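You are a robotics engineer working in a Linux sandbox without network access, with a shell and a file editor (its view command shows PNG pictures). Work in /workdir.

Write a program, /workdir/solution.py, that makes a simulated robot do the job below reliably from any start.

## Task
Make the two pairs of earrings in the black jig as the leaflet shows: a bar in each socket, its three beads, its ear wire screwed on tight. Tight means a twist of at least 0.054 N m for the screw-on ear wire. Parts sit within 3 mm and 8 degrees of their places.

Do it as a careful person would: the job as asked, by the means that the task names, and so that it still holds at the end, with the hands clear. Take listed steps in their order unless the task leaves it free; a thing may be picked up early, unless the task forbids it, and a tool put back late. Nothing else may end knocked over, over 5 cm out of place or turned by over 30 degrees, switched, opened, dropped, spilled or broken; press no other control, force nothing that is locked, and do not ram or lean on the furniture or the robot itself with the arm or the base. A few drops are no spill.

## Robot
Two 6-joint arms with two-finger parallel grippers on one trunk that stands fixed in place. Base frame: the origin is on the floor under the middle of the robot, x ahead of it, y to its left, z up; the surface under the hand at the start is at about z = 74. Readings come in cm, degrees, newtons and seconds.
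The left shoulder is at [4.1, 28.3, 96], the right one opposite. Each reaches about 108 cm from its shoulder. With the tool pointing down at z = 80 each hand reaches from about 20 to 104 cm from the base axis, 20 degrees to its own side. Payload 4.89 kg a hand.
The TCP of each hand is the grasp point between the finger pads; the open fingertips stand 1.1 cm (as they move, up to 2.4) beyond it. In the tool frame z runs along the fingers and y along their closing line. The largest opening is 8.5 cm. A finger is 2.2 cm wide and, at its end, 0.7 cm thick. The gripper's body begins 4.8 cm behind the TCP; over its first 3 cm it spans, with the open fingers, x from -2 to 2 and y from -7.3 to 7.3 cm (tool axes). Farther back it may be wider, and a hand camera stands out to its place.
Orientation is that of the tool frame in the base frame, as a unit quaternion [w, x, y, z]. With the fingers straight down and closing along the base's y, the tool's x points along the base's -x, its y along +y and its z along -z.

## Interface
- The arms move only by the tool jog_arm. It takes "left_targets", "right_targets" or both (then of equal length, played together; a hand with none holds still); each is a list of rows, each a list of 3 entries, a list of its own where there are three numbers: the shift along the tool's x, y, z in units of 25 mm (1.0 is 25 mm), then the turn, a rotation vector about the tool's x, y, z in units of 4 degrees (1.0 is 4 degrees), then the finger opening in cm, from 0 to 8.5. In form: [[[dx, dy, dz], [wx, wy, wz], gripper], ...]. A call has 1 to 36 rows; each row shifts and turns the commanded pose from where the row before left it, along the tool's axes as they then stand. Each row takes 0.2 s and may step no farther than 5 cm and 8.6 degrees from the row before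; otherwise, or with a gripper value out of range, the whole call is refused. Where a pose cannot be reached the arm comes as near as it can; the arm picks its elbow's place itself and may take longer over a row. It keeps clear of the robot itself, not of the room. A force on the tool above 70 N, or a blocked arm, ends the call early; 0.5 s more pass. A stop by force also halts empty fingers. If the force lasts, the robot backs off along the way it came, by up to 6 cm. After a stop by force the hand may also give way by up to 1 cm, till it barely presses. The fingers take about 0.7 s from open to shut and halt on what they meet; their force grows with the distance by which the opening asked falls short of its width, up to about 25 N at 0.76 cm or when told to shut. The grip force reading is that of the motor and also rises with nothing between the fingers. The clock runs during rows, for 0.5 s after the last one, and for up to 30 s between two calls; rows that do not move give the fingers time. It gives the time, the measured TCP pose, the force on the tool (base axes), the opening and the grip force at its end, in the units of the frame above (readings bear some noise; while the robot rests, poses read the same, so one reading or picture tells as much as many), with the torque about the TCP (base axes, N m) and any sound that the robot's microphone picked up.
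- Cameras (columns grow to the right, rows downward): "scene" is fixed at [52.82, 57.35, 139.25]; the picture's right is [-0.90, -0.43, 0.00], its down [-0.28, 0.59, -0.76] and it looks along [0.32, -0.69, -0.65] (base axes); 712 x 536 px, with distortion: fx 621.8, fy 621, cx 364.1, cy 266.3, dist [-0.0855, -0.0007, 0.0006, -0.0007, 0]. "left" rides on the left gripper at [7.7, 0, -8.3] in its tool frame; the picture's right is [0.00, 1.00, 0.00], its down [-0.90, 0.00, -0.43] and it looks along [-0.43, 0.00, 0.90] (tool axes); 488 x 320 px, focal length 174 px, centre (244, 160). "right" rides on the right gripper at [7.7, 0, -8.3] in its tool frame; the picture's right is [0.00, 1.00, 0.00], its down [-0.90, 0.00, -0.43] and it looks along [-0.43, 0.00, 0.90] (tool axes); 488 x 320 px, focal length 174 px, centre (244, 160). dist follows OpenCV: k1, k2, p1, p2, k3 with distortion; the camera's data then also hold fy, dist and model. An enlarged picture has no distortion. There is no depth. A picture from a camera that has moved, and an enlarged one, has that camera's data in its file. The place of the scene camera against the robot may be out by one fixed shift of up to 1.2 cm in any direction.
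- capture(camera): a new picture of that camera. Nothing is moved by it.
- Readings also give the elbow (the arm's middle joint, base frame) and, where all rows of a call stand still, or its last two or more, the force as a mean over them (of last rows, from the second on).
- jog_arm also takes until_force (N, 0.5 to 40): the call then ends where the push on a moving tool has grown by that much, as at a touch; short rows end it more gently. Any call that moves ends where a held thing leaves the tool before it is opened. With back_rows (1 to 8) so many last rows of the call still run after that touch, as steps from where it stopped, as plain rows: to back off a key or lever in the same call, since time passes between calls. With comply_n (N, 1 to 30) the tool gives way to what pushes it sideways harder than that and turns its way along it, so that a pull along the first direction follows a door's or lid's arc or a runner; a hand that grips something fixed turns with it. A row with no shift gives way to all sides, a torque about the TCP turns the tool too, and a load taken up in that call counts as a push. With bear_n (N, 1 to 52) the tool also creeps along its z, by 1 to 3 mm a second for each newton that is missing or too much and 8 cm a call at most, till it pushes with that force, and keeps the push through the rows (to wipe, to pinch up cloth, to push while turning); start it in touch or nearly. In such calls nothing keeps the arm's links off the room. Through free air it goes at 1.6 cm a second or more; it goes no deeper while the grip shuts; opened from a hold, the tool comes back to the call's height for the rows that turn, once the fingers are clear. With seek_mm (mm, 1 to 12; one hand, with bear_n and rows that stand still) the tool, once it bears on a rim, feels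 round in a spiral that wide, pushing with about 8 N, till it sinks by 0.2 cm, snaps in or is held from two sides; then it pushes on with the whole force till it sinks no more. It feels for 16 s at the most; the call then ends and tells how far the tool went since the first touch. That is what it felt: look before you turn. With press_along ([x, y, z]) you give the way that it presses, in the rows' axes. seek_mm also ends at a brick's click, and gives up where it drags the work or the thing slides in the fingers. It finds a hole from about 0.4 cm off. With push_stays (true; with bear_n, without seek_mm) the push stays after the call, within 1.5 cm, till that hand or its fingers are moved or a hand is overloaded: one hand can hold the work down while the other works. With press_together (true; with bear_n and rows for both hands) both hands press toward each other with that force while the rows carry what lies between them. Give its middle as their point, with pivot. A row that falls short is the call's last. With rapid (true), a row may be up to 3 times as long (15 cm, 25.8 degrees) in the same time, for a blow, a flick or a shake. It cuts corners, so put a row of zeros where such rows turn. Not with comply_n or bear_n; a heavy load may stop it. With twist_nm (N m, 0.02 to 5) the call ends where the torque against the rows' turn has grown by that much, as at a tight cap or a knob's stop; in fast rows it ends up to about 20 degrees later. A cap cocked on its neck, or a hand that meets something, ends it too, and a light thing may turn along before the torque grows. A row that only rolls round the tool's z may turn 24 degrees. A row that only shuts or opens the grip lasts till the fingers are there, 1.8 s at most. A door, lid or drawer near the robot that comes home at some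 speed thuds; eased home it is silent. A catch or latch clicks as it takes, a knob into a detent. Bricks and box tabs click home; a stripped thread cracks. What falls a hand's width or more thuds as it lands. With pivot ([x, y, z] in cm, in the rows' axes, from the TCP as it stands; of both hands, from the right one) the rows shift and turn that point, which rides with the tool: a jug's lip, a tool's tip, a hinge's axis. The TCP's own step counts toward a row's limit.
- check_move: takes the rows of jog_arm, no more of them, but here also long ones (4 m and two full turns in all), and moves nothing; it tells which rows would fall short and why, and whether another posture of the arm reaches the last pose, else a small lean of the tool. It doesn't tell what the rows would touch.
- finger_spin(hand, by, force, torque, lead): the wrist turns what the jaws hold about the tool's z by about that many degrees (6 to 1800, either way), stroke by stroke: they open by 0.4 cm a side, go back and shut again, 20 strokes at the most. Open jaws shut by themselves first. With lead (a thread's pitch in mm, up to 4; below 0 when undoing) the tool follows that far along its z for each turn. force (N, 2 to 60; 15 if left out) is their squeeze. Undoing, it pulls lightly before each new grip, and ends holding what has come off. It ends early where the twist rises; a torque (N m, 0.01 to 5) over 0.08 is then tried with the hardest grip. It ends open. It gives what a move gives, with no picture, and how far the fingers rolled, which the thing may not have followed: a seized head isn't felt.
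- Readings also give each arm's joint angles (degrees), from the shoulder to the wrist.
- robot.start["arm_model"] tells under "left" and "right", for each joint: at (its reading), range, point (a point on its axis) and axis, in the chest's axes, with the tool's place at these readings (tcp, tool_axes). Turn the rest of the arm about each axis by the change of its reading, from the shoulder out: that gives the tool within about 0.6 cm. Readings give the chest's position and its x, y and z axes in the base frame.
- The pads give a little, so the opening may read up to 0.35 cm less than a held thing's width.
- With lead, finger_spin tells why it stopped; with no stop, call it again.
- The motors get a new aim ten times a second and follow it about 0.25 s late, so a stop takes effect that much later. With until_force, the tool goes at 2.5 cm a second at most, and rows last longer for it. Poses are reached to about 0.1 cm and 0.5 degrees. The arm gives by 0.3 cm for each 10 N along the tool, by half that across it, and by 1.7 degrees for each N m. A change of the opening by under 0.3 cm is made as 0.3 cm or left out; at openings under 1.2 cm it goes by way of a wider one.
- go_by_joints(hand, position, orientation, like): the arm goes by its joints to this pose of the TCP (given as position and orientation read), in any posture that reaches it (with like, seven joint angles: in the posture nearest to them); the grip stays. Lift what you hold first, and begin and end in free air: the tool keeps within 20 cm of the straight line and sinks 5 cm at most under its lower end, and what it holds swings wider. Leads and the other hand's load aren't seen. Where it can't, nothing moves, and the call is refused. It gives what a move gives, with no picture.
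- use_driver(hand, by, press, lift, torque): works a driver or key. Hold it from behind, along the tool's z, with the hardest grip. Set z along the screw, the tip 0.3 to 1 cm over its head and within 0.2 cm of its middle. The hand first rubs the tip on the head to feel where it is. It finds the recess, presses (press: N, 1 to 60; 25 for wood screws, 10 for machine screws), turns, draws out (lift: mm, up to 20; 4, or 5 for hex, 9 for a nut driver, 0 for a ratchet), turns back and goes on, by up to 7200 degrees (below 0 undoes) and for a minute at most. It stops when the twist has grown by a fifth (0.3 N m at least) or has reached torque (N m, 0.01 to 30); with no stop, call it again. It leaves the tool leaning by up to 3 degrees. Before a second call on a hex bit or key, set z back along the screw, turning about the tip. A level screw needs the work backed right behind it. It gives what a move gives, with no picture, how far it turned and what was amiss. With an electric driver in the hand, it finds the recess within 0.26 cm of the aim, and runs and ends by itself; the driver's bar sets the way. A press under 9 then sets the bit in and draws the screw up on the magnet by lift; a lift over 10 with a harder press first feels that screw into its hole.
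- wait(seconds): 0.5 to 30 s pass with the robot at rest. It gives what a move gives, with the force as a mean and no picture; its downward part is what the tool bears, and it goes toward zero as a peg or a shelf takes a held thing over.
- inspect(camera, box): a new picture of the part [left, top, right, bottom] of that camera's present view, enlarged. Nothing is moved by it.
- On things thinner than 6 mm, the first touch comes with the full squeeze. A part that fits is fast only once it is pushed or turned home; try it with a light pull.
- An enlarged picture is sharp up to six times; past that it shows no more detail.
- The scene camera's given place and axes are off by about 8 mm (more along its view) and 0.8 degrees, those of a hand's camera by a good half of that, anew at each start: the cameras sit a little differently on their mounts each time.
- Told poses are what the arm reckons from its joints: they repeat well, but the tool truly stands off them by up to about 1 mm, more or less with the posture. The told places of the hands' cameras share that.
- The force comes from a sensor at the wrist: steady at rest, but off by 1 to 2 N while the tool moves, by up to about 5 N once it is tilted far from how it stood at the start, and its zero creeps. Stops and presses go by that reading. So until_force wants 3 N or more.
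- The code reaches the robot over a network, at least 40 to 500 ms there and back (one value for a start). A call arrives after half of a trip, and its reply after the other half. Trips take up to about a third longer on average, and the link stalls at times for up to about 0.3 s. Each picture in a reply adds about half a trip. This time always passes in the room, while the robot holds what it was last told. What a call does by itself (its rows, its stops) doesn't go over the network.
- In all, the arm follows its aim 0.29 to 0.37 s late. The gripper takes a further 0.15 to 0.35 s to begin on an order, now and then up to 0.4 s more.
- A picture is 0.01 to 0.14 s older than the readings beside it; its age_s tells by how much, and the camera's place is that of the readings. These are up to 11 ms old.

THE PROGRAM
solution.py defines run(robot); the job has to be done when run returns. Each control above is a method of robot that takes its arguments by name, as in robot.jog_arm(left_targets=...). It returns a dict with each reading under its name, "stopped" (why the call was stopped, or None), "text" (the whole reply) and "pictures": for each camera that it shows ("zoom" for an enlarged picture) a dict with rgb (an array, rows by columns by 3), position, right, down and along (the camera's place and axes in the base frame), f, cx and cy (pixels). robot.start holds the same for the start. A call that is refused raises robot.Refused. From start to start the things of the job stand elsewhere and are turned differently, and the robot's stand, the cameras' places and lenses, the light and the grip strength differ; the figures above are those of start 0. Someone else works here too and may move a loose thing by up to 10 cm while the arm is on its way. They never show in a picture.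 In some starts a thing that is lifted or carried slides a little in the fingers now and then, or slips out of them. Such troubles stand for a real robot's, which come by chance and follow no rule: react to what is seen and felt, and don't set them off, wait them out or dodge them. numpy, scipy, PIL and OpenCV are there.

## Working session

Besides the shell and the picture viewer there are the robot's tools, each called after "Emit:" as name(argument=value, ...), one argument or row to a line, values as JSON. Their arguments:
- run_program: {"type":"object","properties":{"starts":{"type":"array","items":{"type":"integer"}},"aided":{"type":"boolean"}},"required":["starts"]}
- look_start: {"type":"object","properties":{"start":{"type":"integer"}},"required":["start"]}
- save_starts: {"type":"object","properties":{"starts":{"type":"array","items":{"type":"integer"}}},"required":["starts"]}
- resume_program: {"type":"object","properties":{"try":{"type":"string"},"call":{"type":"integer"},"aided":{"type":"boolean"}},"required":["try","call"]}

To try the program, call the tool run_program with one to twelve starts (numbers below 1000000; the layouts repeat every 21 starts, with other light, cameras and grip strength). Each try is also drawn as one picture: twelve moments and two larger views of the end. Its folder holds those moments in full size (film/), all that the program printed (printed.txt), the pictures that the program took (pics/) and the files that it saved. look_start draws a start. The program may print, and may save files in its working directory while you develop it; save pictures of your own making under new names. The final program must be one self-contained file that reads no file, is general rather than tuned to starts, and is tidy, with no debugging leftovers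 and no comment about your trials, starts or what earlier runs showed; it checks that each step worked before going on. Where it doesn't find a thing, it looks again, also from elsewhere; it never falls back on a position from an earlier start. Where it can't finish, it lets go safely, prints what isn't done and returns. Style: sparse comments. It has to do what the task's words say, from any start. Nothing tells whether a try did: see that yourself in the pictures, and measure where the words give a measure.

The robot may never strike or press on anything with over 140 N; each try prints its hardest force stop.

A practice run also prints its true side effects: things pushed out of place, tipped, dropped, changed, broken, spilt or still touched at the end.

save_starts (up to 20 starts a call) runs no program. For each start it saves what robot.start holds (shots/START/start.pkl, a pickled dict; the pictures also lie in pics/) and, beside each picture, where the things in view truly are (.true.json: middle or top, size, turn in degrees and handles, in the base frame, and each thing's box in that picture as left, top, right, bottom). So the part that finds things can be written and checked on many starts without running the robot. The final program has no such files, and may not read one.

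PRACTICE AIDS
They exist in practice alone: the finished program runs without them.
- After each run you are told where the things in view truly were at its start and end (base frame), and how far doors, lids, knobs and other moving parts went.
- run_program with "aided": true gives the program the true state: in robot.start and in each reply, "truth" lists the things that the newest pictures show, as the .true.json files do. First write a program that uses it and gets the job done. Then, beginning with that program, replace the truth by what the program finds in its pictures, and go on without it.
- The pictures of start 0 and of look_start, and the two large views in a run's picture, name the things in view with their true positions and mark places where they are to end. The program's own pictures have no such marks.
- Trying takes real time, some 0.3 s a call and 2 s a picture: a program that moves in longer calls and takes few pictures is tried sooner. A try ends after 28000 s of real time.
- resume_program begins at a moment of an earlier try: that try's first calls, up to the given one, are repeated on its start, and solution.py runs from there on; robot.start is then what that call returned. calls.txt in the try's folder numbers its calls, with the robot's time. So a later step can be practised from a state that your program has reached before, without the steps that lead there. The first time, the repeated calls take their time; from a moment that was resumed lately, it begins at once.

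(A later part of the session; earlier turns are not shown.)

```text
truly, at the start (base frame, cm): earring bar middle [89.7, 13.3, 77.6], turned -90.0 degrees; chunky pink bicone middle [72.6, 28.6, 74.8], turned 98.0 degrees; silver rondelle middle [76.6, -10.7, 75.2], turned -25.0 degrees; chunky pink bicone middle [84.1, 12.5, 75.6], turned 58.0 degrees; earring bar middle [89.7, 17.9, 77.6], turned -90.0 degrees; chunky pink bicone middle [71.6, 6.7, 75.6], turned 8.0 degrees; silver rondelle middle [70.7, 10.7, 75.2], turned 118.0 degrees; chunky pink bicone middle [78.5, 8.8, 75.6], turned -161.0 degrees; earring bar middle [89.7, -13.7, 77.6], turned -90.0 degrees; chunky purple bicone middle [69.2, -9.4, 75.6], turned -124.0 degrees; silver rondelle middle [70.1, -4.8, 75.2], turned 111.0 degrees; chunky teal bicone middle [62.5, 0.2, 74.8], turned -5.0 degrees; earring bar middle [89.7, -18.3, 77.6], turned -90.0 degrees; chunky purple bicone middle [72.4, -23.7, 75.6], turned 3.0 degrees; silver rondelle middle [65.4, -15.9, 74.4], turned 0.0 degrees; chunky teal bicone middle [72.6, -32.5, 74.7], turned 162.0 degrees
truly, at the end (base frame, cm): chunky pink bicone middle [84.3, 6.4, 77.9], turned -64.0 degrees; silver rondelle middle [84.2, -2.4, 79.1], turned -4.0 degrees; chunky pink bicone middle [84.2, 2.0, 77.9], turned 72.0 degrees; earring bar middle [84.2, 6.4, 78.8], turned -93.0 degrees; chunky pink bicone middle [84.2, 2.0, 80.3], turned 4.0 degrees; silver rondelle middle [84.3, 6.4, 79.1], turned 121.0 degrees; chunky pink bicone middle [84.2, 6.4, 80.3], turned -162.0 degrees; earring bar middle [84.2, -2.4, 78.8], turned -95.0 degrees; chunky purple bicone middle [84.2, -2.4, 77.9], turned -64.0 degrees; silver rondelle middle [84.2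, 2.0, 79.1], turned 145.0 degrees; chunky teal bicone middle [84.2, -2.4, 80.3], turned 3.0 degrees; earring bar middle [84.2, -6.8, 78.8], turned -93.0 degrees; chunky purple bicone middle [84.2, -6.8, 77.9], turned -19.0 degrees; silver rondelle middle [84.2, -6.8, 79.1], turned 19.0 degrees; chunky teal bicone middle [84.2, -6.8, 80.3], turned 92.0 degrees; screw-on ear wire middle [84.4, -2.6, 82.6], turned 141.0 degrees
18 cal left [84.12 -0.23 76.47] -0.02 [-0.18  0.08 -0.16 -0.14 -0.17  0.14] 0.97
35 cal right [84.28 -0.17 76.52] -0.05 [ 0.32 -0.03 -0.26 -0.17 -0.34  1.04] 0.99
37 leaflet [ 16.2  -10.    -2.48] 4.200000000000003 0.97
90 survey missing [] t 143.6
398 push wire True 0.11 [ 0.01 -0.02] [-0.   2.4 -1.2]
453 tight 13 168 0.17 1.2 t 891.8
472 push wire True 0.15 [0.03 0.01] [-1.3  1.6 -1.5]
535 tight 14 12 0.16 1.23 t 1109.0
555 push wire True 0.12 [-0.03 -0.01] [ 0.6  1.5 -1.4]
620 tight 14 15 0.15 1.2 t 1331.8
626 plan wire 3 right [-15.73 -17.26  -1.12] lies 89 tilt 0 [0.45 1.03 1.83] 3.8623965090894656 3.1 None t 1334.9
633 LAY DOWN wire 3
657 push wire True 0.34 [0.01 0.02] [ 0.7 -0.7  0.1]
660 caught? 0.7 0.71 0.01 of 0.3 lean 50
665 push wire True 0.1 [ 0.08 -0.07] [ 0.8 -0.7 -0.2]
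728 tight 14 8 0.15 1.23 t 1600.5
calls 737 real 3437 cpu 82

start 78: the program ran to its end; ended at 2157 s after 1094 calls; force stops 0; side effects: none; picture: runs/042_start78/film.png
truly, at the start (base frame, cm): earring bar middle [89.7, 13.3, 77.6], turned -90.0 degrees; chunky pink bicone middle [74.6, 9.7, 75.6], turned 79.0 degrees; silver rondelle middle [67.9, -14.8, 75.2], turned -61.0 degrees; chunky pink bicone middle [77.9, 15.2, 75.6], turned -173.0 degrees; earring bar middle [89.7, 17.9, 77.6], turned -90.0 degrees; chunky pink bicone middle [70.3, 22.6, 75.6], turned 30.0 degrees; silver rondelle middle [72.2, 30.6, 74.4], turned -153.0 degrees; chunky pink bicone middle [65.4, -6.1, 74.8], turned 113.0 degrees; earring bar middle [89.7, -13.7, 77.6], turned -90.0 degrees; chunky purple bicone middle [75.8, -13.5, 75.6], turned 156.0 degrees; silver rondelle middle [68.3, 14.0, 75.2], turned 105.0 degrees; chunky teal bicone middle [69.7, 9.3, 75.6], turned -63.0 degrees; earring bar middle [89.7, -18.3, 77.6], turned -90.0 degrees; chunky purple bicone middle [79.6, -24.5, 75.6], turned 167.0 degrees; silver rondelle middle [73.3, -19.5, 75.2], turned 70.0 degrees; chunky teal bicone middle [80.3, -21.2, 75.6], turned -144.0 degrees
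truly, at the end (base frame, cm): earring bar middle [84.2, 1.9, 78.8], turned -93.0 degrees; chunky pink bicone middle [84.1, 1.9, 77.9], turned 73.0 degrees; silver rondelle middle [84.1, -6.9, 79.1], turned -52.0 degrees; chunky pink bicone middle [84.2, 6.4, 77.9], turned 164.0 degrees; earring bar middle [84.2, 6.4, 78.8], turned -91.0 degrees; chunky pink bicone middle [84.2, 6.4, 80.3], turned 5.0 degrees; silver rondelle middle [84.2, 1.9, 79.1], turned 7.0 degrees; chunky pink bicone middle [84.1, 1.9, 80.3], turned 139.0 degrees; earring bar middle [84.1, -2.4, 78.8], turned -93.0 degrees; chunky purple bicone middle [84.2, -2.5, 77.9], turned 73.0 degrees; silver rondelle middle [84.2, 6.4, 79.1], turned 95.0 degrees; chunky teal bicone middle [84.0, -6.9, 80.3], turned -52.0 degrees; earring bar middle [84.0, -6.8, 78.8], turned -96.0 degrees; chunky purple bicone middle [84.1, -6.9, 77.9], turned -64.0 degrees; silver rondelle middle [84.1, -2.4, 79.1], turned 48.0 degrees; chunky teal bicone middle [84.1, -2.5, 80.3], turned -176.0 degrees
 rondelle 1
349 LAY DOWN rondelle 1
370 push rondelle True 3.2 [-0.    0.02] [-0.3  0.1  0.8]
375 push rondelle True 3.17 [0.1  0.08] [-0.5 -0.5  0.9]
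381 push rondelle True 3.14 [-0.1  -0.03] [-1.4 -0.2  1.1]
388 push rondelle True 3.16 [-0.   0.1] [-0.7 -0.2  0.8]
394 push rondelle True 3.17 [-0.   -0.12] [-0.8 -0.7  0.8]
399 push rondelle True 3.16 [0.22 0.05] [-0.3  0.1  1. ]
406 push rondelle True 0.3 [-0.14  0.05] [ 0.1 -0.2  2.1]
408 LAY DOWN rondelle 1
422 leaflet [17.4   9.2  -2.48] 3.552713678800501e-15 0.95
529 LAY DOWN teal 2
575 plan wire 0 left [ 6.77 27.83 -1.82] lies 64 tilt 0 [ 0.81 -0.    1.89] 2.362229153920452 3.4 None t 940.0
582 LAY DOWN wire 0
601 push wire True 0.1 [-0.01 -0.01] [ 0.6 -1.3  0.3]
661 tight 14 13 0.25 1.3 t 1188.7
680 TROUBLE wire 1 <run_path>.Trouble: the hand was stopped on its way stopped in row 10 (left hand): the held thing left the tool; the commanded pose is now the measured one 0.0
693 plan wire 1 right [-18.99   1.44  -1.89] lies 87 tilt 0 [-0.64  1.02  1.91] 4.285467910786256 2.3 None t 1243.0
699 LAY DOWN wire 1
722 push wire True 0.1 [-0.01  0.07] [ 1.4  -1.19  0.4 ]
786 tight 14 16 0.28 1.22 t 1474.5
805 push wire True 0.33 [-0.03  0.03] [ 1.41 -2.09 -0.6 ]
808 caught? 0.69 0.71 0.03 of 0.4 lean 52
813 push wire True 0.35 [0.08 0.09] [ 1.61 -1.79 -0.5 ]
816 caught? 0.72 0.73 -0.01 of 0.46 lean 53
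822 push wire True 0.11 [-0.16 -0.  ] [ 1.31 -3.2  -1.  ]
893 tight 14 69 0.17 1.4 t 1714.3
899 plan wire 3 right [-16.04 -19.83  -1.1 ] lies 89 tilt 0 [ 1.09 -0.75  1.93] 4.094416082080506 1.9 None t 1717.1
906 LAY DOWN wire 3
936 push wire True 0.31 [ 0.03 -0.  ] [ 1.51 -2.89 -0.5 ]
939 caught? 0.69 0.7 0.01 of 0.39 lean 52
945 push wire True 0.29 [0.17 0.06] [ 0.61 -2.6  -1.6 ]
948 caught? 0.59 0.63 -0.02 of 0.43 lean 41
953 push wire True 0.39 [-0.11 -0.01] [ 1.01 -2.5  -0.9 ]
956 caught? 0.64 0.64 0.01 of 0.31 lean 41
961 push wire True 0.38 [-0.01  0.07] [ 1.21 -2.5  -1.3 ]
964 caught? 0.67 0.69 0.0 of 0.33 lean 43
969 push wire True 0.41 [ 0.   -0.12] [ 0.91 -2.3  -0.3 ]
972 caught? 0.7 0.75 0.01 of 0.31 lean 43
977 push wire True 0.37 [ 0.23 -0.03] [ 1.51 -2.89 -0.8 ]
980 caught? 0.67 0.67 -0.03 of 0.33 lean 43
985 push wire True 0.4 [-0.16 -0.04] [ 1.41 -2.49 -0.6 ]
988 caught? 0.69 0.66 -0.03 of 0.3 lean 43
989 LAY DOWN wire 3
1005 leaflet [17.4   9.2  -2.48] 2.8000000000000043 0.97
1022 push wire True 0.15 [0.03 0.03] [ 1.55 -2.67 -0.7 ]
1086 tight 14 12 0.16 1.22 t 2141.9
calls 1095 real 4120 cpu 176

start 79: the program ran to its end; ended at 1343 s after 730 calls; force stops 0; side effects: none; picture: runs/042_start79/film.png
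truly, at the start (base frame, cm): earring bar middle [89.7, 13.3, 77.6], turned -90.0 degrees; chunky pink bicone middle [71.7, -7.0, 75.6], turned -109.0 degrees; silver rondelle middle [69.5, 8.0, 75.2], turned 25.0 degrees; chunky pink bicone middle [80.9, 23.8, 75.6], turned 180.0 degrees; earring bar middle [89.7, 17.9, 77.6], turned -90.0 degrees; chunky pink bicone middle [69.2, 24.0, 75.6], turned -116.0 degrees; silver rondelle middle [65.2, -13.5, 74.4], turned -159.0 degrees; chunky pink bicone middle [73.7, 28.7, 74.8], turned -54.0 degrees; earring bar middle [89.7, -13.7, 77.6], turned -90.0 degrees; chunky purple bicone middle [76.0, -14.5, 75.6], turned -134.0 degrees; silver rondelle middle [94.2, -28.1, 74.4], turned -159.0 degrees; chunky teal bicone middle [68.8, 12.7, 75.6], turned 162.0 degrees; earring bar middle [89.7, -18.3, 77.6], turned -90.0 degrees; chunky purple bicone middle [84.8, -34.0, 74.8], turned -34.0 degrees; silver rondelle middle [64.6, 14.4, 74.4], turned 83.0 degrees; chunky teal bicone middle [83.3, -21.5, 75.6], turned -135.0 degrees
truly, at the end (base frame, cm): chunky pink bicone middle [84.2, 2.1, 77.9], turned -64.0 degrees; chunky pink bicone middle [84.2, 6.5, 77.9], turned 71.0 degrees; earring bar middle [84.3, 6.4, 78.8], turned -93.0 degrees; chunky pink bicone middle [84.3, 2.0, 80.3], turned -132.0 degrees; silver rondelle middle [84.3, -2.4, 79.1], turned -138.0 degrees; chunky pink bicone middle [84.3, 6.5, 80.3], turned 15.0 degrees; earring bar middle [84.2, -2.4, 78.8], turned -92.0 degrees; chunky purple bicone middle [84.3, -2.4, 77.9], turned -63.0 degrees; silver rondelle middle [84.2, -6.8, 79.1], turned 129.0 degrees; chunky teal bicone middle [84.2, -6.9, 80.3], turned -179.0 degrees; earring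 bar middle [84.2, -6.8, 78.8], turned -94.0 degrees; chunky purple bicone middle [84.2, -6.9, 77.9], turned 27.0 degrees; silver rondelle middle [84.3, 6.5, 79.1], turned 69.0 degrees; chunky teal bicone middle [84.3, -2.4, 80.3], turned -87.0 degrees; screw-on ear wire middle [84.5, 6.2, 82.6], turned 141.0 degrees; screw-on ear wire middle [84.5, 1.8, 82.6], turned 151.0 degrees
18 cal left [84.13 -0.32 76.46] -0.12 [ 0.05  0.25 -0.11  0.08 -0.56  0.24] 1.0
35 cal right [84.22 -0.11 76.5 ] -0.3 [-0.44 -0.7   0.06  0.28  0.05  0.12] 0.95
37 leaflet [17.8   1.6  -2.48] 5.600000000000005 0.8
92 survey missing [] t 111.2
409 push wire True 0.11 [ 0.06 -0.07] [ 1.4 -1.5  3.4]
465 tight 13 172 0.3 1.2 t 757.6
486 push wire True 0.1 [ 0.04 -0.03] [ 2.3 -1.2  2.8]
545 tight 13 172 0.25 1.2 t 939.8
564 push wire True 0.09 [0.05 0.07] [-0.71  1.   -0.2 ]
621 tight 13 168 0.27 1.2 t 1116.6
627 plan wire 3 right [-15.96  -5.94  -1.16] lies 90 tilt 0 [0.93 0.93 1.89] 4.464751646370592 2.5 None t 1119.2
634 LAY DOWN wire 3
657 push wire True 0.32 [0.01 0.05] [ 1.7 -0.1  3.4]
660 caught? 0.67 0.69 0.01 of 0.33 lean 50
667 push wire True 0.09 [ 0.13 -0.08] [ 1.8 -0.9  3.4]
722 tight 13 182 0.26 1.2 t 1330.3
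calls 731 real 2686 cpu 77

start 80: the program ran to its end; ended at 1425 s after 715 calls; force stops 0; side effects: none; picture: runs/042_start80/film.png
truly, at the start (base frame, cm): earring bar middle [89.7, 13.3, 77.6], turned -90.0 degrees; chunky pink bicone middle [62.6, 15.4, 74.7], turned -89.0 degrees; silver rondelle middle [80.2, 21.3, 75.2], turned 161.0 degrees; chunky pink bicone middle [68.0, -0.9, 75.6], turned 70.0 degrees; earring bar middle [89.7, 17.9, 77.6], turned -90.0 degrees; chunky pink bicone middle [77.8, 25.5, 75.6], turned 158.0 degrees; silver rondelle middle [74.2, 8.8, 75.2], turned 66.0 degrees; chunky pink bicone middle [70.5, 10.8, 75.6], turned 7.0 degrees; earring bar middle [89.7, -13.7, 77.6], turned -90.0 degrees; chunky purple bicone middle [93.0, -28.9, 74.8], turned 111.0 degrees; silver rondelle middle [65.3, -14.1, 74.4], turned -91.0 degrees; chunky teal bicone middle [73.7, -17.6, 75.6], turned 44.0 degrees; earring bar middle [89.7, -18.3, 77.6], turned -90.0 degrees; chunky purple bicone middle [85.5, -31.7, 74.8], turned 122.0 degrees; silver rondelle middle [69.0, -18.0, 75.2], turned 174.0 degrees; chunky teal bicone middle [80.1, -33.4, 74.8], turned -160.0 degrees
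truly, at the end (base frame, cm): chunky pink bicone middle [84.2, 6.4, 80.3], turned -177.0 degrees; chunky pink bicone middle [84.2, 2.0, 80.3], turned 94.0 degrees; earring bar middle [84.2, 6.5, 78.8], turned -94.0 degrees; chunky pink bicone middle [84.1, 6.4, 77.9], turned 27.0 degrees; chunky pink bicone middle [84.2, 2.0, 77.9], turned -17.0 degrees; earring bar middle [84.2, -2.3, 78.8], turned -92.0 degrees; chunky purple bicone middle [84.2, -2.3, 77.9], turned 71.0 degrees; silver rondelle middle [84.2, -6.7, 79.1], turned -72.0 degrees; chunky teal bicone middle [84.2, -2.3, 80.3], turned 94.0 degrees; earring bar middle [84.2, -6.7, 78.8], turned -95.0 degrees; chunky purple bicone middle [84.2, -6.7, 77.9], turned 161.0 degrees; silver rondelle middle [84.2, -2.3, 79.1], turned -176.0 degrees; chunky teal bicone middle [84.2, -6.7, 80.3], turned -133.0 degrees; screw-on ear wire middle [84.4, 1.8, 82.6], turned 134.0 degrees; screw-on ear wire middle [84.4, 6.2, 82.6], turned 129.0 degrees; screw-on ear wire middle [84.5, -6.9, 82.6], turned 151.0 degrees
18 cal left [84.23 -0.12 76.45] -0.1 [-0.45  0.09  0.47  0.34  0.21 -0.63] 0.99
35 cal right [84.13 -0.25 76.41] 0.21 [ 0.53 -0.21  0.04  0.22  0.16 -0.44] 0.99
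37 leaflet [15.4  -2.   -2.48] 4.200000000000003 0.86
92 survey missing [] t 125.2
186 push pink True -0.2 [0.05 0.04] [-0.8  0.1  1.9]
410 push wire True 0.13 [0.02 0.04] [-0.7  0.9 -0.5]
466 tight 13 183 0.27 1.22 t 818.4
484 push wire True 0.07 [0.04 0.01] [-1.5  0.4 -1.6]
545 tight 14 24 0.25 1.22 t 1016.3
563 push wire True 0.28 [-0.01  0.05] [1.32 4.2  1.9 ]
566 caught? 0.68 0.67 0.02 of 0.28 lean 51
571 push wire True 0.14 [ 0.2 -0. ] [1.51 2.69 1.1 ]
630 tight 14 9 0.3 1.22 t 1218.5
648 push wire True 0.1 [ 0.1  -0.06] [2.31 3.09 1.7 ]
707 tight 14 16 0.26 1.22 t 1410.6
calls 716 real 3156 cpu 72

start 81: the program ran to its end; ended at 1500 s after 824 calls; force stops 0; side effects: none; picture: runs/042_start81/film.png
truly, at the start (base frame, cm): earring bar middle [89.7, 8.3, 77.6], turned -90.0 degrees; chunky pink bicone middle [80.6, -18.8, 75.6], turned -3.0 degrees; silver rondelle middle [75.4, 18.7, 75.2], turned 128.0 degrees; chunky pink bicone middle [68.3, 0.0, 75.6], turned 28.0 degrees; earring bar middle [89.7, 12.9, 77.6], turned -90.0 degrees; chunky pink bicone middle [68.7, 5.6, 75.6], turned -166.0 degrees; silver rondelle middle [71.9, 22.7, 74.4], turned 111.0 degrees; chunky pink bicone middle [65.4, 10.8, 74.8], turned -40.0 degrees; earring bar middle [89.7, -18.7, 77.6], turned -90.0 degrees; chunky purple bicone middle [70.6, -15.1, 75.6], turned 41.0 degrees; silver rondelle middle [71.0, -7.2, 75.2], turned -125.0 degrees; chunky teal bicone middle [75.6, 5.0, 75.6], turned -75.0 degrees; earring bar middle [89.7, -23.3, 77.6], turned -90.0 degrees; chunky purple bicone middle [88.6, -37.8, 74.8], turned -6.0 degrees; silver rondelle middle [70.3, -22.0, 75.2], turned -87.0 degrees; chunky teal bicone middle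 [75.4, -27.2, 75.6], turned -40.0 degrees
truly, at the end (base frame, cm): earring bar middle [84.2, -3.0, 78.8], turned -88.0 degrees; chunky pink bicone middle [84.2, -3.1, 80.3], turned 1.0 degrees; silver rondelle middle [84.1, 1.4, 79.1], turned 179.0 degrees; chunky pink bicone middle [84.1, 1.4, 80.3], turned 52.0 degrees; chunky pink bicone middle [84.2, -3.0, 77.9], turned 161.0 degrees; silver rondelle middle [84.2, -11.8, 79.1], turned -138.0 degrees; chunky pink bicone middle [84.1, 1.4, 77.9], turned -60.0 degrees; earring bar middle [84.2, -7.4, 78.8], turned -94.0 degrees; chunky purple bicone middle [84.2, -7.4, 77.9], turned 72.0 degrees; silver rondelle middle [84.2, -3.0, 79.1], turned -142.0 degrees; chunky teal bicone middle [84.2, -11.8, 80.3], turned -104.0 degrees; earring bar middle [84.2, -11.8, 78.8], turned -93.0 degrees; chunky purple bicone middle [84.2, -11.8, 77.9], turned 27.0 degrees; silver rondelle middle [84.2, -7.4, 79.1], turned -56.0 degrees; chunky teal bicone middle [84.2, -7.4, 80.3], turned 5.0 degrees; screw-on ear wire middle [84.2, -3.3, 82.6], turned 99.0 degrees
18 cal left [84.24 -5.2  76.45] -0.07 [-0.15  0.86 -0.19  0.22 -0.21 -0.07] 0.99
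35 cal right [84.17 -5.23 76.43] -0.03 [-0.16  0.47 -0.47  0.01  0.27  1.3 ] 0.98
37 leaflet [17.8   3.2  -2.48] -9.799999999999999 0.86
92 survey missing [] t 112.1
403 drag wire left [-0.04 -0.05  0.05] [-0.47  1.74  0.  ] [0. 0. 0.] [0.2 0.  1.7]
404 dragged [-0.45  1.7  -0.25] [ 0.2 -0.4  0.8] None
409 plan wire 0 left [-3.64 28.31 -1.79] lies 65 tilt 0 [-0.69  0.91  1.94] 4.470912870640659 2.7 None t 618.9
415 LAY DOWN wire 0
434 push wire True 0.1 [0.02 0.02] [-0.8  2.4  3.2]
491 tight 13 180 0.35 1.25 t 814.2
517 push wire True 0.32 [ 0. -0.] [-0.2 -0.1  0.7]
520 caught? 0.75 0.76 0.02 of 0.32 lean 55
525 push wire True 0.24 [0.14 0.06] [-0.7 -1.   0.9]
528 caught? 0.68 0.67 0.01 of 0.43 lean 54
533 push wire True 0.31 [-0.05 -0.02] [ 0.1 -0.9  1. ]
536 caught? 0.68 0.66 -0.01 of 0.35 lean 54
542 push wire True 0.32 [-0.03  0.11] [ 0.5 -0.5  0.6]
545 caught? 0.65 0.67 0.01 of 0.35 lean 54
550 push wire True 0.35 [ 0.05 -0.04] [-0.   0.1  1.2]
553 caught? 0.7 0.69 0.02 of 0.41 lean 54
558 push wire True 0.28 [0.21 0.07] [-0.1 -0.4  0.8]
561 caught? 0.72 0.69 0.03 of 0.37 lean 54
566 push wire True 0.32 [-0.14 -0.09] [-0.7 -0.2  1.3]
569 caught? 0.68 0.71 0.03 of 0.33 lean 54
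570 LAY DOWN wire 1
586 leaflet [18.2   3.2  -2.48] -9.799999999999999 0.88
603 push wire True 0.1 [0.07 0.01] [0.1 0.1 0.6]
659 tight 13 166 0.26 1.2 t 1117.9
677 push wire True 0.07 [ 0.02 -0.02] [0.6 0.1 0.5]
736 tight 14 8 0.24 1.2 t 1298.8
757 push wire True 0.08 [ 0.03 -0.06] [0.5 0.4 0.8]
816 tight 14 9 0.25 1.2 t 1487.2
calls 825 real 2969 cpu 115

start 82: the program ran to its end; ended at 1605 s after 817 calls; force stops 0; side effects: none; picture: runs/042_start82/film.png
truly, at the start (base frame, cm): earring bar middle [89.7, 3.3, 77.6], turned -90.0 degrees; chunky pink bicone middle [85.6, -23.7, 75.6], turned -94.0 degrees; silver rondelle middle [65.4, -12.4, 74.4], turned 149.0 degrees; chunky pink bicone middle [68.4, -19.6, 75.6], turned -43.0 degrees; earring bar middle [89.7, 7.9, 77.6], turned -90.0 degrees; chunky pink bicone middle [83.6, 3.0, 75.6], turned -43.0 degrees; silver rondelle middle [85.6, 7.2, 75.2], turned 134.0 degrees; chunky pink bicone middle [68.9, 8.6, 75.6], turned -178.0 degrees; earring bar middle [89.7, -23.7, 77.6], turned -90.0 degrees; chunky purple bicone middle [62.9, -34.2, 74.7], turned 137.0 degrees; silver rondelle middle [65.9, -25.1, 74.4], turned 60.0 degrees; chunky teal bicone middle [73.7, -29.7, 75.6], turned -48.0 degrees; earring bar middle [89.7, -28.3, 77.6], turned -90.0 degrees; chunky purple bicone middle [89.5, -43.9, 74.8], turned -137.0 degrees; silver rondelle middle [68.9, -2.3, 75.2], turned -18.0 degrees; chunky teal bicone middle [71.6, -34.6, 75.6], turned -56.0 degrees
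truly, at the end (base frame, cm): earring bar middle [84.2, -8.0, 78.8], turned -92.0 degrees; chunky pink bicone middle [84.2, -8.0, 80.3], turned -98.0 degrees; silver rondelle middle [84.2, -16.8, 79.1], turned 165.0 degrees; chunky pink bicone middle [84.2, -3.6, 80.3], turned 5.0 degrees; earring bar middle [84.2, -3.6, 78.8], turned -95.0 degrees; chunky pink bicone middle [84.2, -3.6, 77.9], turned -19.0 degrees; silver rondelle middle [84.2, -3.6, 79.1], turned 148.0 degrees; chunky pink bicone middle [84.2, -8.0, 77.9], turned 163.0 degrees; earring bar middle [84.2, -12.4, 78.8], turned -91.0 degrees; chunky purple bicone middle [84.2, -16.8, 77.9], turned 72.0 degrees; silver rondelle middle [84.1, -12.3, 79.1], turned 79.0 degrees; chunky teal bicone middle [84.2, -12.3, 80.3], turned -10.0 degrees; earring bar middle [84.2, -16.8, 78.8], turned -95.0 degrees; chunky purple bicone middle [84.1, -12.3, 77.9], turned -64.0 degrees; silver rondelle middle [84.2, -8.0, 79.1], turned 0.0 degrees; chunky teal bicone middle [84.2, -16.8, 80.3], turned 31.0 degrees
18 cal left [ 84.12 -10.17  76.48] 0.36 [ 0.66  0.12 -0.12 -0.42  0.03  0.05] 0.99
35 cal right [ 84.23 -10.17  76.55] 0.31 [-0.14  0.49 -0.09 -0.21 -0.59 -0.35] 0.99
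37 leaflet [13.4   2.8  -2.48] 1.400000000000004 0.86
103 survey missing [] t 180.2
138 push bar True 0.22 [-0.03 -0.02] [-0.1  0.4 -0.8]
157 push bar True 0.29 [-0.02  0.07] [ 0.4 -0.   0.3]
181 push bar True 0.24 [0.01 0.01] [-0.2  0.5 -1.1]
218 TROUBLE pink 1 <run_path>.Trouble: the pink is not where it was None 2.76
223 not there pink [-15.18  18.9   -0.9 ]
407 LAY DOWN teal 2
423 TROUBLE teal 2 <run_path>.Trouble: the hand was stopped on its way stopped in row 8 (right hand): the held thing left the tool; the commanded pose is now the measured one 0.0
435 plan teal 2 right [-3.69 -0.65 -0.96] lies 89 tilt 0 [-0.76 -0.    1.89] 2.9819402901941725 4.1 None t 727.7
443 LAY DOWN teal 2
499 push wire True 0.09 [ 0.06 -0.01] [ 0.5 -0.8 -0.8]
558 tight 14 16 0.27 1.23 t 998.3
564 plan wire 1 left [-18.71  11.33  -1.88] lies 91 tilt 0 [-0.66  1.03  1.83] 4.259967970195196 2.3 None t 1004.9
571 LAY DOWN wire 1
597 push wire True 0.08 [-0.02  0.02] [-1.   -0.39 -0.2 ]
659 tight 14 22 0.22 1.23 t 1227.4
678 push wire True 0.12 [ 0.03 -0.09] [-0.71 -1.2  -0.2 ]
734 tight 13 173 0.23 1.2 t 1408.2
752 push wire True 0.1 [0.04 0.02] [ 0.1 -0.   0.3]
809 tight 13 167 0.28 1.23 t 1589.8
calls 818 real 3248 cpu 141

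start 83: the program ran to its end; ended at 1394 s after 757 calls; force stops 0; side effects: none; picture: runs/042_start83/film.png
truly, at the start (base frame, cm): earring bar middle [89.7, 13.3, 77.6], turned -90.0 degrees; chunky pink bicone middle [71.9, -4.6, 75.6], turned 167.0 degrees; silver rondelle middle [85.5, -17.2, 75.2], turned 27.0 degrees; chunky pink bicone middle [82.8, 14.1, 75.6], turned 1.0 degrees; earring bar middle [89.7, 17.9, 77.6], turned -90.0 degrees; chunky pink bicone middle [76.2, 23.7, 75.6], turned 152.0 degrees; silver rondelle middle [65.3, 12.1, 74.4], turned 4.0 degrees; chunky pink bicone middle [79.4, 28.0, 74.8], turned -119.0 degrees; earring bar middle [89.7, -13.7, 77.6], turned -90.0 degrees; chunky purple bicone middle [63.0, -3.6, 74.7], turned -22.0 degrees; silver rondelle middle [73.7, 9.5, 75.2], turned 35.0 degrees; chunky teal bicone middle [77.0, -17.5, 75.6], turned -10.0 degrees; earring bar middle [89.7, -18.3, 77.6], turned -90.0 degrees; chunky purple bicone middle [78.4, -32.9, 74.8], turned -117.0 degrees; silver rondelle middle [66.0, 2.4, 74.4], turned 36.0 degrees; chunky teal bicone middle [75.6, -25.3, 75.6], turned 25.0 degrees
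truly, at the end (base frame, cm): earring bar middle [84.2, 2.0, 78.8], turned -93.0 degrees; chunky pink bicone middle [84.2, 2.0, 80.3], turned -175.0 degrees; silver rondelle middle [84.2, -2.4, 79.1], turned 0.0 degrees; chunky pink bicone middle [84.2, 2.0, 77.9], turned -17.0 degrees; earring bar middle [84.2, 6.4, 78.8], turned -92.0 degrees; chunky pink bicone middle [84.3, 6.3, 80.3], turned 52.0 degrees; silver rondelle middle [84.1, -6.8, 79.1], turned 21.0 degrees; chunky pink bicone middle [84.3, 6.3, 77.9], turned 119.0 degrees; earring bar middle [84.2, -2.4, 78.8], turned -94.0 degrees; chunky purple bicone middle [84.1, -2.4, 77.9], turned -152.0 degrees; silver rondelle middle [84.3, 6.4, 79.1], turned 43.0 degrees; chunky teal bicone middle [84.1, -2.4, 80.3], turned 3.0 degrees; earring bar middle [84.2, -6.8, 78.8], turned -91.0 degrees; chunky purple bicone middle [84.1, -6.8, 77.9], turned -64.0 degrees; silver rondelle middle [84.2, 2.0, 79.1], turned 28.0 degrees; chunky teal bicone middle [84.2, -6.8, 80.3], turned -42.0 degrees
18 cal left [84.25 -0.24 76.51] 0.33 [ 0.01  0.2  -0.14  0.05 -0.16  0.01] 0.99
35 cal right [84.19 -0.17 76.46] 0.13 [ 0.   -0.63 -0.15 -0.41 -0.55  0.3 ] 1.0
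37 leaflet [18.2   3.2  -2.48] -6.999999999999998 0.88
92 survey missing [] t 110.3
268 TROUBLE rondelle 1 <run_path>.Trouble: a finger met something on its way to the rondelle None 1.72
403 plan wire 0 left [ 1.97 27.89 -1.87] lies 88 tilt 0 [1.13 0.   2.  ] 2.297460866663561 3.5 None t 512.1
410 LAY DOWN wire 0
431 push wire True 0.08 [-0.04 -0.06] [ 1.31  1.19 -0.2 ]
491 tight 14 21 0.26 1.21 t 816.5
516 push wire True 0.07 [ 0.09 -0.03] [ 1.61  0.99 -0.2 ]
573 tight 13 183 0.25 1.21 t 1005.4
592 push wire True 0.33 [ 0.02 -0.04] [ 0.8 -0.5  4.3]
595 caught? 0.77 0.77 0.02 of 0.33 lean 50
601 push wire True 0.35 [ 0.13 -0.01] [ 0.2 -1.6  4.6]
604 caught? 0.74 0.78 0.02 of 0.37 lean 50
609 push wire True 0.35 [-0.06 -0.01] [ 1.1 -1.6  4.6]
612 caught? 0.73 0.78 0.01 of 0.3 lean 51
617 push wire True 0.14 [0.09 0.14] [ 2.2 -0.8  3.7]
673 tight 13 169 0.24 1.21 t 1203.2
693 push wire True 0.16 [-0.03  0.01] [0.3 0.6 3.7]
749 tight 13 179 0.26 1.21 t 1381.2
calls 758 real 2692 cpu 80

start 84: the program ran to its end; ended at 1703 s after 784 calls; force stops 0; side effects: none; picture: runs/042_start84/film.png
truly, at the start (base frame, cm): earring bar middle [89.7, 13.3, 77.6], turned -90.0 degrees; chunky pink bicone middle [71.5, -14.4, 75.6], turned -132.0 degrees; silver rondelle middle [68.8, 4.6, 75.2], turned 131.0 degrees; chunky pink bicone middle [67.9, 8.2, 75.6], turned -91.0 degrees; earring bar middle [89.7, 17.9, 77.6], turned -90.0 degrees; chunky pink bicone middle [71.1, 22.3, 75.6], turned -90.0 degrees; silver rondelle middle [71.1, -9.6, 75.2], turned -53.0 degrees; chunky pink bicone middle [77.5, 25.6, 75.6], turned 67.0 degrees; earring bar middle [89.7, -13.7, 77.6], turned -90.0 degrees; chunky purple bicone middle [76.1, -18.1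, 75.6], turned -170.0 degrees; silver rondelle middle [68.5, -3.5, 75.2], turned -107.0 degrees; chunky teal bicone middle [78.8, -18.6, 75.6], turned -8.0 degrees; earring bar middle [89.7, -18.3, 77.6], turned -90.0 degrees; chunky purple bicone middle [74.8, -24.0, 75.6], turned 104.0 degrees; silver rondelle middle [77.0, -11.0, 75.2], turned 98.0 degrees; chunky teal bicone middle [78.5, -25.9, 75.6], turned 82.0 degrees
truly, at the end (base frame, cm): earring bar middle [84.1, 2.0, 78.8], turned -92.0 degrees; chunky pink bicone middle [84.1, 2.0, 80.3], turned -131.0 degrees; silver rondelle middle [84.1, 6.5, 79.1], turned 100.0 degrees; chunky pink bicone middle [84.1, 2.0, 77.9], turned -108.0 degrees; earring bar middle [84.1, 6.4, 78.8], turned -91.0 degrees; chunky pink bicone middle [84.1, 6.5, 80.3], turned -89.0 degrees; silver rondelle middle [84.2, -6.9, 79.1], turned 34.0 degrees; chunky pink bicone middle [84.1, 6.5, 77.9], turned 116.0 degrees; earring bar middle [84.2, -2.4, 78.8], turned -94.0 degrees; chunky purple bicone middle [84.2, -2.4, 77.9], turned -108.0 degrees; silver rondelle middle [84.1, 2.0, 79.1], turned -95.0 degrees; chunky teal bicone middle [84.2, -2.4, 80.3], turned 6.0 degrees; earring bar middle [84.2, -6.8, 78.8], turned -95.0 degrees; chunky purple bicone middle [84.2, -6.8, 77.9], turned 163.0 degrees; silver rondelle middle [84.2, -2.4, 79.1], turned 117.0 degrees; chunky teal bicone middle [84.2, -6.9, 80.3], turned 90.0 degrees
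18 cal left [84.04 -0.11 76.4 ] 0.23 [-0.49  0.35  0.02  0.37  0.    0.82] 1.0
35 cal right [84.19 -0.17 76.46] -0.01 [-0.68 -0.58 -0.14  0.5   0.01 -0.67] 1.0
38 leaflet [16.6  -4.   -2.48] 4.200000000000003 0.94
98 survey missing [] t 182.1
254 TROUBLE rondelle 0 <run_path>.Trouble: the rondelle is not where it was None 2.48
258 not there rondelle [-15.39   4.85  -1.28]
409 plan wire 0 left [ 4.88 17.19 -1.37] lies 97 tilt -28 [-0.8  -0.    2.18] 2.5 5.5 None t 660.1
412 TROUBLE wire 0 <run_path>.Trouble: the wire is not where it was None 2.48
424 not there wire [ 4.88 17.19 -1.37]
441 push wire True 0.32 [-0.06  0.02] [ 1.3  -0.21  0.9 ]
444 caught? 0.76 0.76 0.02 of 0.32 lean 49
449 push wire True 0.29 [ 0.1  -0.04] [ 2.   -0.41  1.8 ]
452 caught? 0.75 0.76 0.03 of 0.27 lean 50
460 push wire True 0.35 [-0.04  0.08] [ 1.8  -0.51  0.9 ]
463 caught? 0.75 0.76 0.01 of 0.33 lean 49
469 push wire True 0.33 [0.03 0.17] [ 1.7  -0.71  1.2 ]
472 caught? 0.73 0.78 0.04 of 0.29 lean 49
478 push wire True 0.31 [-0.06 -0.14] [ 1.8  -0.11  0.9 ]
481 caught? 0.74 0.72 0.01 of 0.31 lean 49
486 push wire True 0.1 [ 0.21 -0.18] [ 1.69 -3.71  0.  ]
543 tight 13 164 0.28 1.22 t 1068.3
561 push wire True 0.07 [ 0.01 -0.04] [-0.6 -0.8  1.9]
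619 tight 14 15 0.28 1.19 t 1270.1
637 push wire True 0.07 [-0.   -0.05] [-0.3 -0.2  0.8]
698 tight 14 17 0.24 1.19 t 1479.7
717 push wire True 0.05 [-0.01  0.1 ] [-1.5  0.8  1.5]
776 tight 14 9 0.23 1.19 t 1687.2
calls 785 real 3404 cpu 137

start 86: the program ran to its end; ended at 1464 s after 799 calls; force stops 0; side effects: none; picture: runs/042_start86/film.png
truly, at the start (base frame, cm): earring bar middle [89.7, 13.3, 77.6], turned -90.0 degrees; chunky pink bicone middle [74.4, -13.8, 75.7], turned -157.0 degrees; silver rondelle middle [76.5, 23.8, 75.2], turned 71.0 degrees; chunky pink bicone middle [72.4, 23.7, 75.6], turned -6.0 degrees; earring bar middle [89.7, 17.9, 77.6], turned -90.0 degrees; chunky pink bicone middle [83.5, 14.5, 75.6], turned 142.0 degrees; silver rondelle middle [68.9, 16.9, 75.2], turned 171.0 degrees; chunky pink bicone middle [77.9, 16.9, 75.6], turned 96.0 degrees; earring bar middle [89.7, -13.7, 77.6], turned -90.0 degrees; chunky purple bicone middle [83.2, -17.5, 75.6], turned 14.0 degrees; silver rondelle middle [68.2, -17.0, 75.2], turned 144.0 degrees; chunky teal bicone middle [69.8, -25.7, 75.6], turned 59.0 degrees; earring bar middle [89.7, -18.3, 77.6], turned -90.0 degrees; chunky purple bicone middle [81.8, -33.5, 74.8], turned 38.0 degrees; silver rondelle middle [65.3, -3.7, 74.4], turned 120.0 degrees; chunky teal bicone middle [90.6, -30.9, 74.8], turned 60.0 degrees
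truly, at the end (base frame, cm): earring bar middle [84.2, 2.0, 78.8], turned -94.0 degrees; chunky pink bicone middle [84.2, 2.0, 80.3], turned 48.0 degrees; silver rondelle middle [84.1, 6.4, 79.1], turned 137.0 degrees; chunky pink bicone middle [84.2, 6.4, 80.3], turned 61.0 degrees; earring bar middle [84.2, 6.4, 78.8], turned -90.0 degrees; chunky pink bicone middle [84.2, 2.0, 77.9], turned 162.0 degrees; silver rondelle middle [84.2, 2.0, 79.1], turned 131.0 degrees; chunky pink bicone middle [84.1, 6.4, 77.9], turned 30.0 degrees; earring bar middle [84.2, -2.4, 78.8], turned -92.0 degrees; chunky purple bicone middle [84.2, -2.5, 77.9], turned 73.0 degrees; silver rondelle middle [84.2, -2.5, 79.1], turned 163.0 degrees; chunky teal bicone middle [84.2, -2.5, 80.3], turned -3.0 degrees; earring bar middle [84.2, -6.8, 78.8], turned -95.0 degrees; chunky purple bicone middle [84.2, -6.9, 77.9], turned 70.0 degrees; silver rondelle middle [84.2, -6.8, 79.1], turned 137.0 degrees; chunky teal bicone middle [84.2, -6.9, 80.3], turned 92.0 degrees
18 cal left [84.19 -0.31 76.48] -0.01 [ 0.31 -0.13 -0.15  0.44 -0.08 -0.5 ] 0.96
35 cal right [84.2  -0.2  76.43] 0.08 [ 0.37 -0.04 -0.47  0.56  0.35 -0.56] 0.97
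37 leaflet [18.2   3.6  -2.48] 3.552713678800501e-15 0.98
92 survey missing [] t 110.2
336 not there pink [ -9.8  -13.7   -0.88]
372 push teal True 2.11 [0.04 0.03] [-0.3 -0.1  1.7]
400 plan wire 0 left [-18.52  16.86  -1.9 ] lies 88 tilt 0 [-0.48  1.    1.88] 3.6274025150038334 3.7 None t 483.5
408 LAY DOWN wire 0
415 plan wire 0 left [-16.29   9.45  -1.09] lies 91 tilt 0 [1.13 0.02 1.92] 2.723966819413639 2.4 None t 610.0
421 LAY DOWN wire 0
441 LAY DOWN wire 0
464 push wire True 0.08 [ 0.05 -0.11] [ 4.8 -1.5  3.3]
528 tight 14 7 0.31 1.33 t 857.0
552 push wire True 0.1 [ 0.03 -0.07] [ 4.2 -1.2  1.8]
614 tight 14 16 0.17 1.19 t 1050.9
632 push wire True 0.11 [ 0.09 -0.02] [ 4.2 -2.1  2.9]
688 tight 13 178 0.22 1.19 t 1221.8
694 plan wire 3 left [-19.35   4.77  -1.9 ] lies 88 tilt 0 [-0.13  0.94  1.88] 4.474993168256856 2.3 None t 1227.9
701 LAY DOWN wire 3
726 push wire True 0.08 [ 0.   -0.02] [1.8 2.8 3.4]
791 tight 14 13 0.22 1.25 t 1450.1
calls 800 real 2981 cpu 97
```

```bash
cd /workdir; awk '$1>=392 && $1<=447' runs/042_start76/notes.txt | grep -v " spot" | cut -c1-150 | head -50; echo; awk '$1>=290 && $1<=450' runs/042_start78/notes.txt | grep -v "  ex\| spot\|   push" | cut -c1-150 | head -70
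```

```text
393   ex bead 0.73 [-21.48  14.52  -1.73] 54 
393 plan teal 3 left [-21.48  14.52  -1.73] lies 54 tilt -6 [-0.    0.    1.93] 2.8 2.1 (-8, 48) t 657.6
395   re teal 0.75 [-0.03 -0.02  0.  ] 0
398 grip teal left 1.48 [ 0.07 -0.02  0.04]
401   re teal 0.68 [-0.05 -0.03  0.05] 0
401 held 0.68 [-0.01 -0.04 -0.07] [-0.02 -0.01]
402   re rondelle 0.56 [0.06 0.06 0.03] 0
404   push True 2.12 [0.8 0.4 1.4]
404   push True 2.12 [0.8 0.4 1.4]
404 push teal True 2.12 [-0.04 -0.  ] [0.8 0.4 1.4]
406   re teal 0.68 [ 0.   -0.02 -0.  ] 0
406 held 0.68 [ 0.   -0.02  0.  ] [-0.02 -0.03]
407   re rondelle 0.64 [0.07 0.04 0.04] 0
409   push False 1.34 [0.9 0.4 0.3]
410   push True 0.03 [ 1.  -0.1  2.1]
410 push teal True 0.03 [ 0.15 -0.09] [ 1.  -0.1  2.1]
413   re teal 0.1 [-0.18 -0.49 -0.06] 0
415   re teal 0.16 [-0.43 -0.15 -0.07] 0
417   re teal 0.2 [-0.21 -0.37 -0.07] 0
419   re teal 0.17 [ 0.16  0.42 -0.05] 0
419 TROUBLE teal 3 <run_path>.Trouble: the teal did not stay in its place None 2.81
420   re teal 0.2 [-0.15  0.54 -0.09] 0
422   re teal 0.14 [-0.44 -0.06 -0.07] 0
424   re teal 0.21 [-0.22 -0.35 -0.07] 0
426   re teal 0.18 [-0.14  0.56 -0.09] 0
433   ex bead 0.75 [ 7.21 -9.77 -0.94] 54 
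433 plan teal 3 right [ 7.21 -9.77 -0.94] lies 54 tilt -6 [-0.    0.    1.93] 2.8 2.7 (22, 48) t 724.7
435   re teal 0.8 [0.02 0.06 0.  ] 0
438 grip teal right 1.48 [-0.02  0.07  0.03]
441   re teal 0.63 [-0.07 -0.03  0.09] 0
441 held 0.63 [-0.02 -0.   -0.12] [ 0.01 -0.03]
442   re rondelle 0.66 [-0.02  0.   -0.01] 0
444   push False 1.32 [-1.89  1.11  2.4 ]
445   push True -0.0 [-1.7   0.81  4.  ]
445 push teal True -0.0 [-0.   -0.04] [-1.7   0.81  4.  ]

298 plan rondelle 0 left [-7.19  0.17 -1.28] lies 0 tilt 0 [0.   0.   2.18] 2.5 1.3 (-15, 0) t 501.0
301   re rondelle 0.91 [-0.03  0.01 -0.  ] 0
305 grip rondelle left 1.19 [-0.03 -0.03  0.03]
308   re rondelle 0.92 [-0.03 -0.1  -0.  ] 0
308 held 0.92 [-0.  -0.1  0. ] [-0.01  0.01]
309   re pink 0.68 [ 0.    0.07 -0.  ] 0
312 push rondelle True -0.07 [ 0.07 -0.02] [ 0.4 -0.5  0.8]
315   re rondelle 0.78 [0.02 0.06 0.  ] 0
320 plan rondelle 1 right [-9.58 -6.   -1.31] lies 0 tilt 0 [0.   0.   2.18] 2.5 1.2 (15, 0) t 548.8
322   re rondelle 0.89 [-0.02  0.01 -0.  ] 0
327 grip rondelle right 1.22 [-0.04  0.08 -0.05]
330   re rondelle 0.87 [0.03 0.05 0.28] 12
330 held 0.87 [-0.05  0.04 -0.28] [ 0.74 11.93]
331   re pink 0.68 [-0.01  0.   -0.  ] 0
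331 LAY DOWN rondelle 1
340 plan rondelle 1 right [-9.43 -6.1  -1.3 ] lies 0 tilt 0 [0.   0.   2.18] 2.5 1.2 (15, 0) t 579.5
342   re rondelle 0.87 [-0.01  0.   -0.  ] 0
345 grip rondelle right 1.33 [0.   0.04 0.03]
348   re rondelle 0.9 [0.06 0.05 0.45] 14
348   re rondelle 0.19 [-0.02  0.04 -0.07] 0
348 held 0.9 [-0.07  0.03 -0.45] [ -2.51 -13.28]
349   re pink 0.66 [-0.02  0.   -0.  ] 0
349 LAY DOWN rondelle 1
358 plan rondelle 1 right [-9.41 -5.96 -1.27] lies 0 tilt 0 [0.   0.   2.18] 2.5 1.2 (15, 0) t 606.9
360   re rondelle 0.9 [-0.02 -0.02 -0.  ] 0
363 grip rondelle right 1.19 [ 0.08  0.05 -0.02]
366   re rondelle 0.74 [0.01 0.09 0.2 ] 9
366 held 0.74 [-0.03  0.09 -0.2 ] [-1.9 -8.5]
367   re pink 0.67 [-0.02 -0.01 -0.  ] 0
370 push rondelle True 3.2 [-0.    0.02] [-0.3  0.1  0.8]
372   re rondelle 0.6 [-0.01  0.03 -0.04] 0
372 held 0.6 [0.01 0.04 0.04] [-0.    0.01]
373   re pink 0.67 [-0.02  0.02 -0.  ] 0
375 push rondelle True 3.17 [0.1  0.08] [-0.5 -0.5  0.9]
377   re rondelle 0.76 [ 0.04 -0.14  0.01] 13
377 held 0.76 [ 0.   -0.15  0.01] [-0.7  13.08]
378   re pink 0.66 [-0.02 -0.03 -0.  ] 0
381 push rondelle True 3.14 [-0.1  -0.03] [-1.4 -0.2  1.1]
383   re rondelle 0.7 [ 0.   -0.   -0.01] 0
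383 held 0.7 [ 0.   -0.    0.01] [-0.01  0.  ]
384   re pink 0.69 [-0.01 -0.01 -0.  ] 0
388 push rondelle True 3.16 [-0.   0.1] [-0.7 -0.2  0.8]
390   re rondelle 0.77 [-0.02  0.08  0.04] 10
390 held 0.77 [-0.01  0.08 -0.03] [ 4.   -9.58]
391   re pink 0.68 [ 0.01 -0.02  0.  ] 0
394 push rondelle True 3.17 [-0.   -0.12] [-0.8 -0.7  0.8]
396   re rondelle 0.7 [-0.    0.01 -0.01] 0
396 held 0.7 [0.   0.01 0.01] [-0.01 -0.  ]
397   re pink 0.66 [ 0. -0.  0.] 0
399 push rondelle True 3.16 [0.22 0.05] [-0.3  0.1  1. ]
401   re rondelle 0.72 [ 0.01 -0.01  0.05] 0
401 held 0.72 [-0.01 -0.01 -0.05] [-0.02 -0.  ]
402   re pink 0.65 [0.01 0.   0.  ] 0
406 push rondelle True 0.3 [-0.14  0.05] [ 0.1 -0.2  2.1]
407   re rondelle 0.66 [-0.19 -0.06 -0.96] 31
407   re rondelle 0.3 [-0.    0.04  0.04] 0
407 held 0.66 [0.18 0.08 0.96] [-29.09   5.45]
408 LAY DOWN rondelle 1
422 leaflet [17.4   9.2  -2.48] 3.552713678800501e-15 0.95
423   re pink 0.5 [0.01 0.02 0.  ] 0
427 plan rondelle 1 right [-12.36  -5.68  -1.32] lies 0 tilt 0 [0.   0.   2.18] 2.5 1.1 (15, 0) t 712.6
429   re rondelle 0.89 [-0.03  0.03 -0.  ] 0
432 grip rondelle right 1.22 [0.1  0.04 0.01]
435   re rondelle 0.74 [0.   0.05 0.08] 0
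435 held 0.74 [-0.01  0.05 -0.08] [0.   0.01]
436   re pink 0.67 [-0.01  0.03 -0.  ] 0
441 push rondelle True -0.09 [0.1  0.13] [-0.1  0.2  2.1]
444   re rondelle 0.69 [0.06 0.05 0.01] 0
444 plan rondelle 2 right [-10.86 -19.34  -1.3 ] lies 0 tilt 0 [0.   0.   2.18] 2.5 1.0 (15, 0) t 740.9
446   re rondelle 0.92 [-0.01  0.06  0.  ] 0
```

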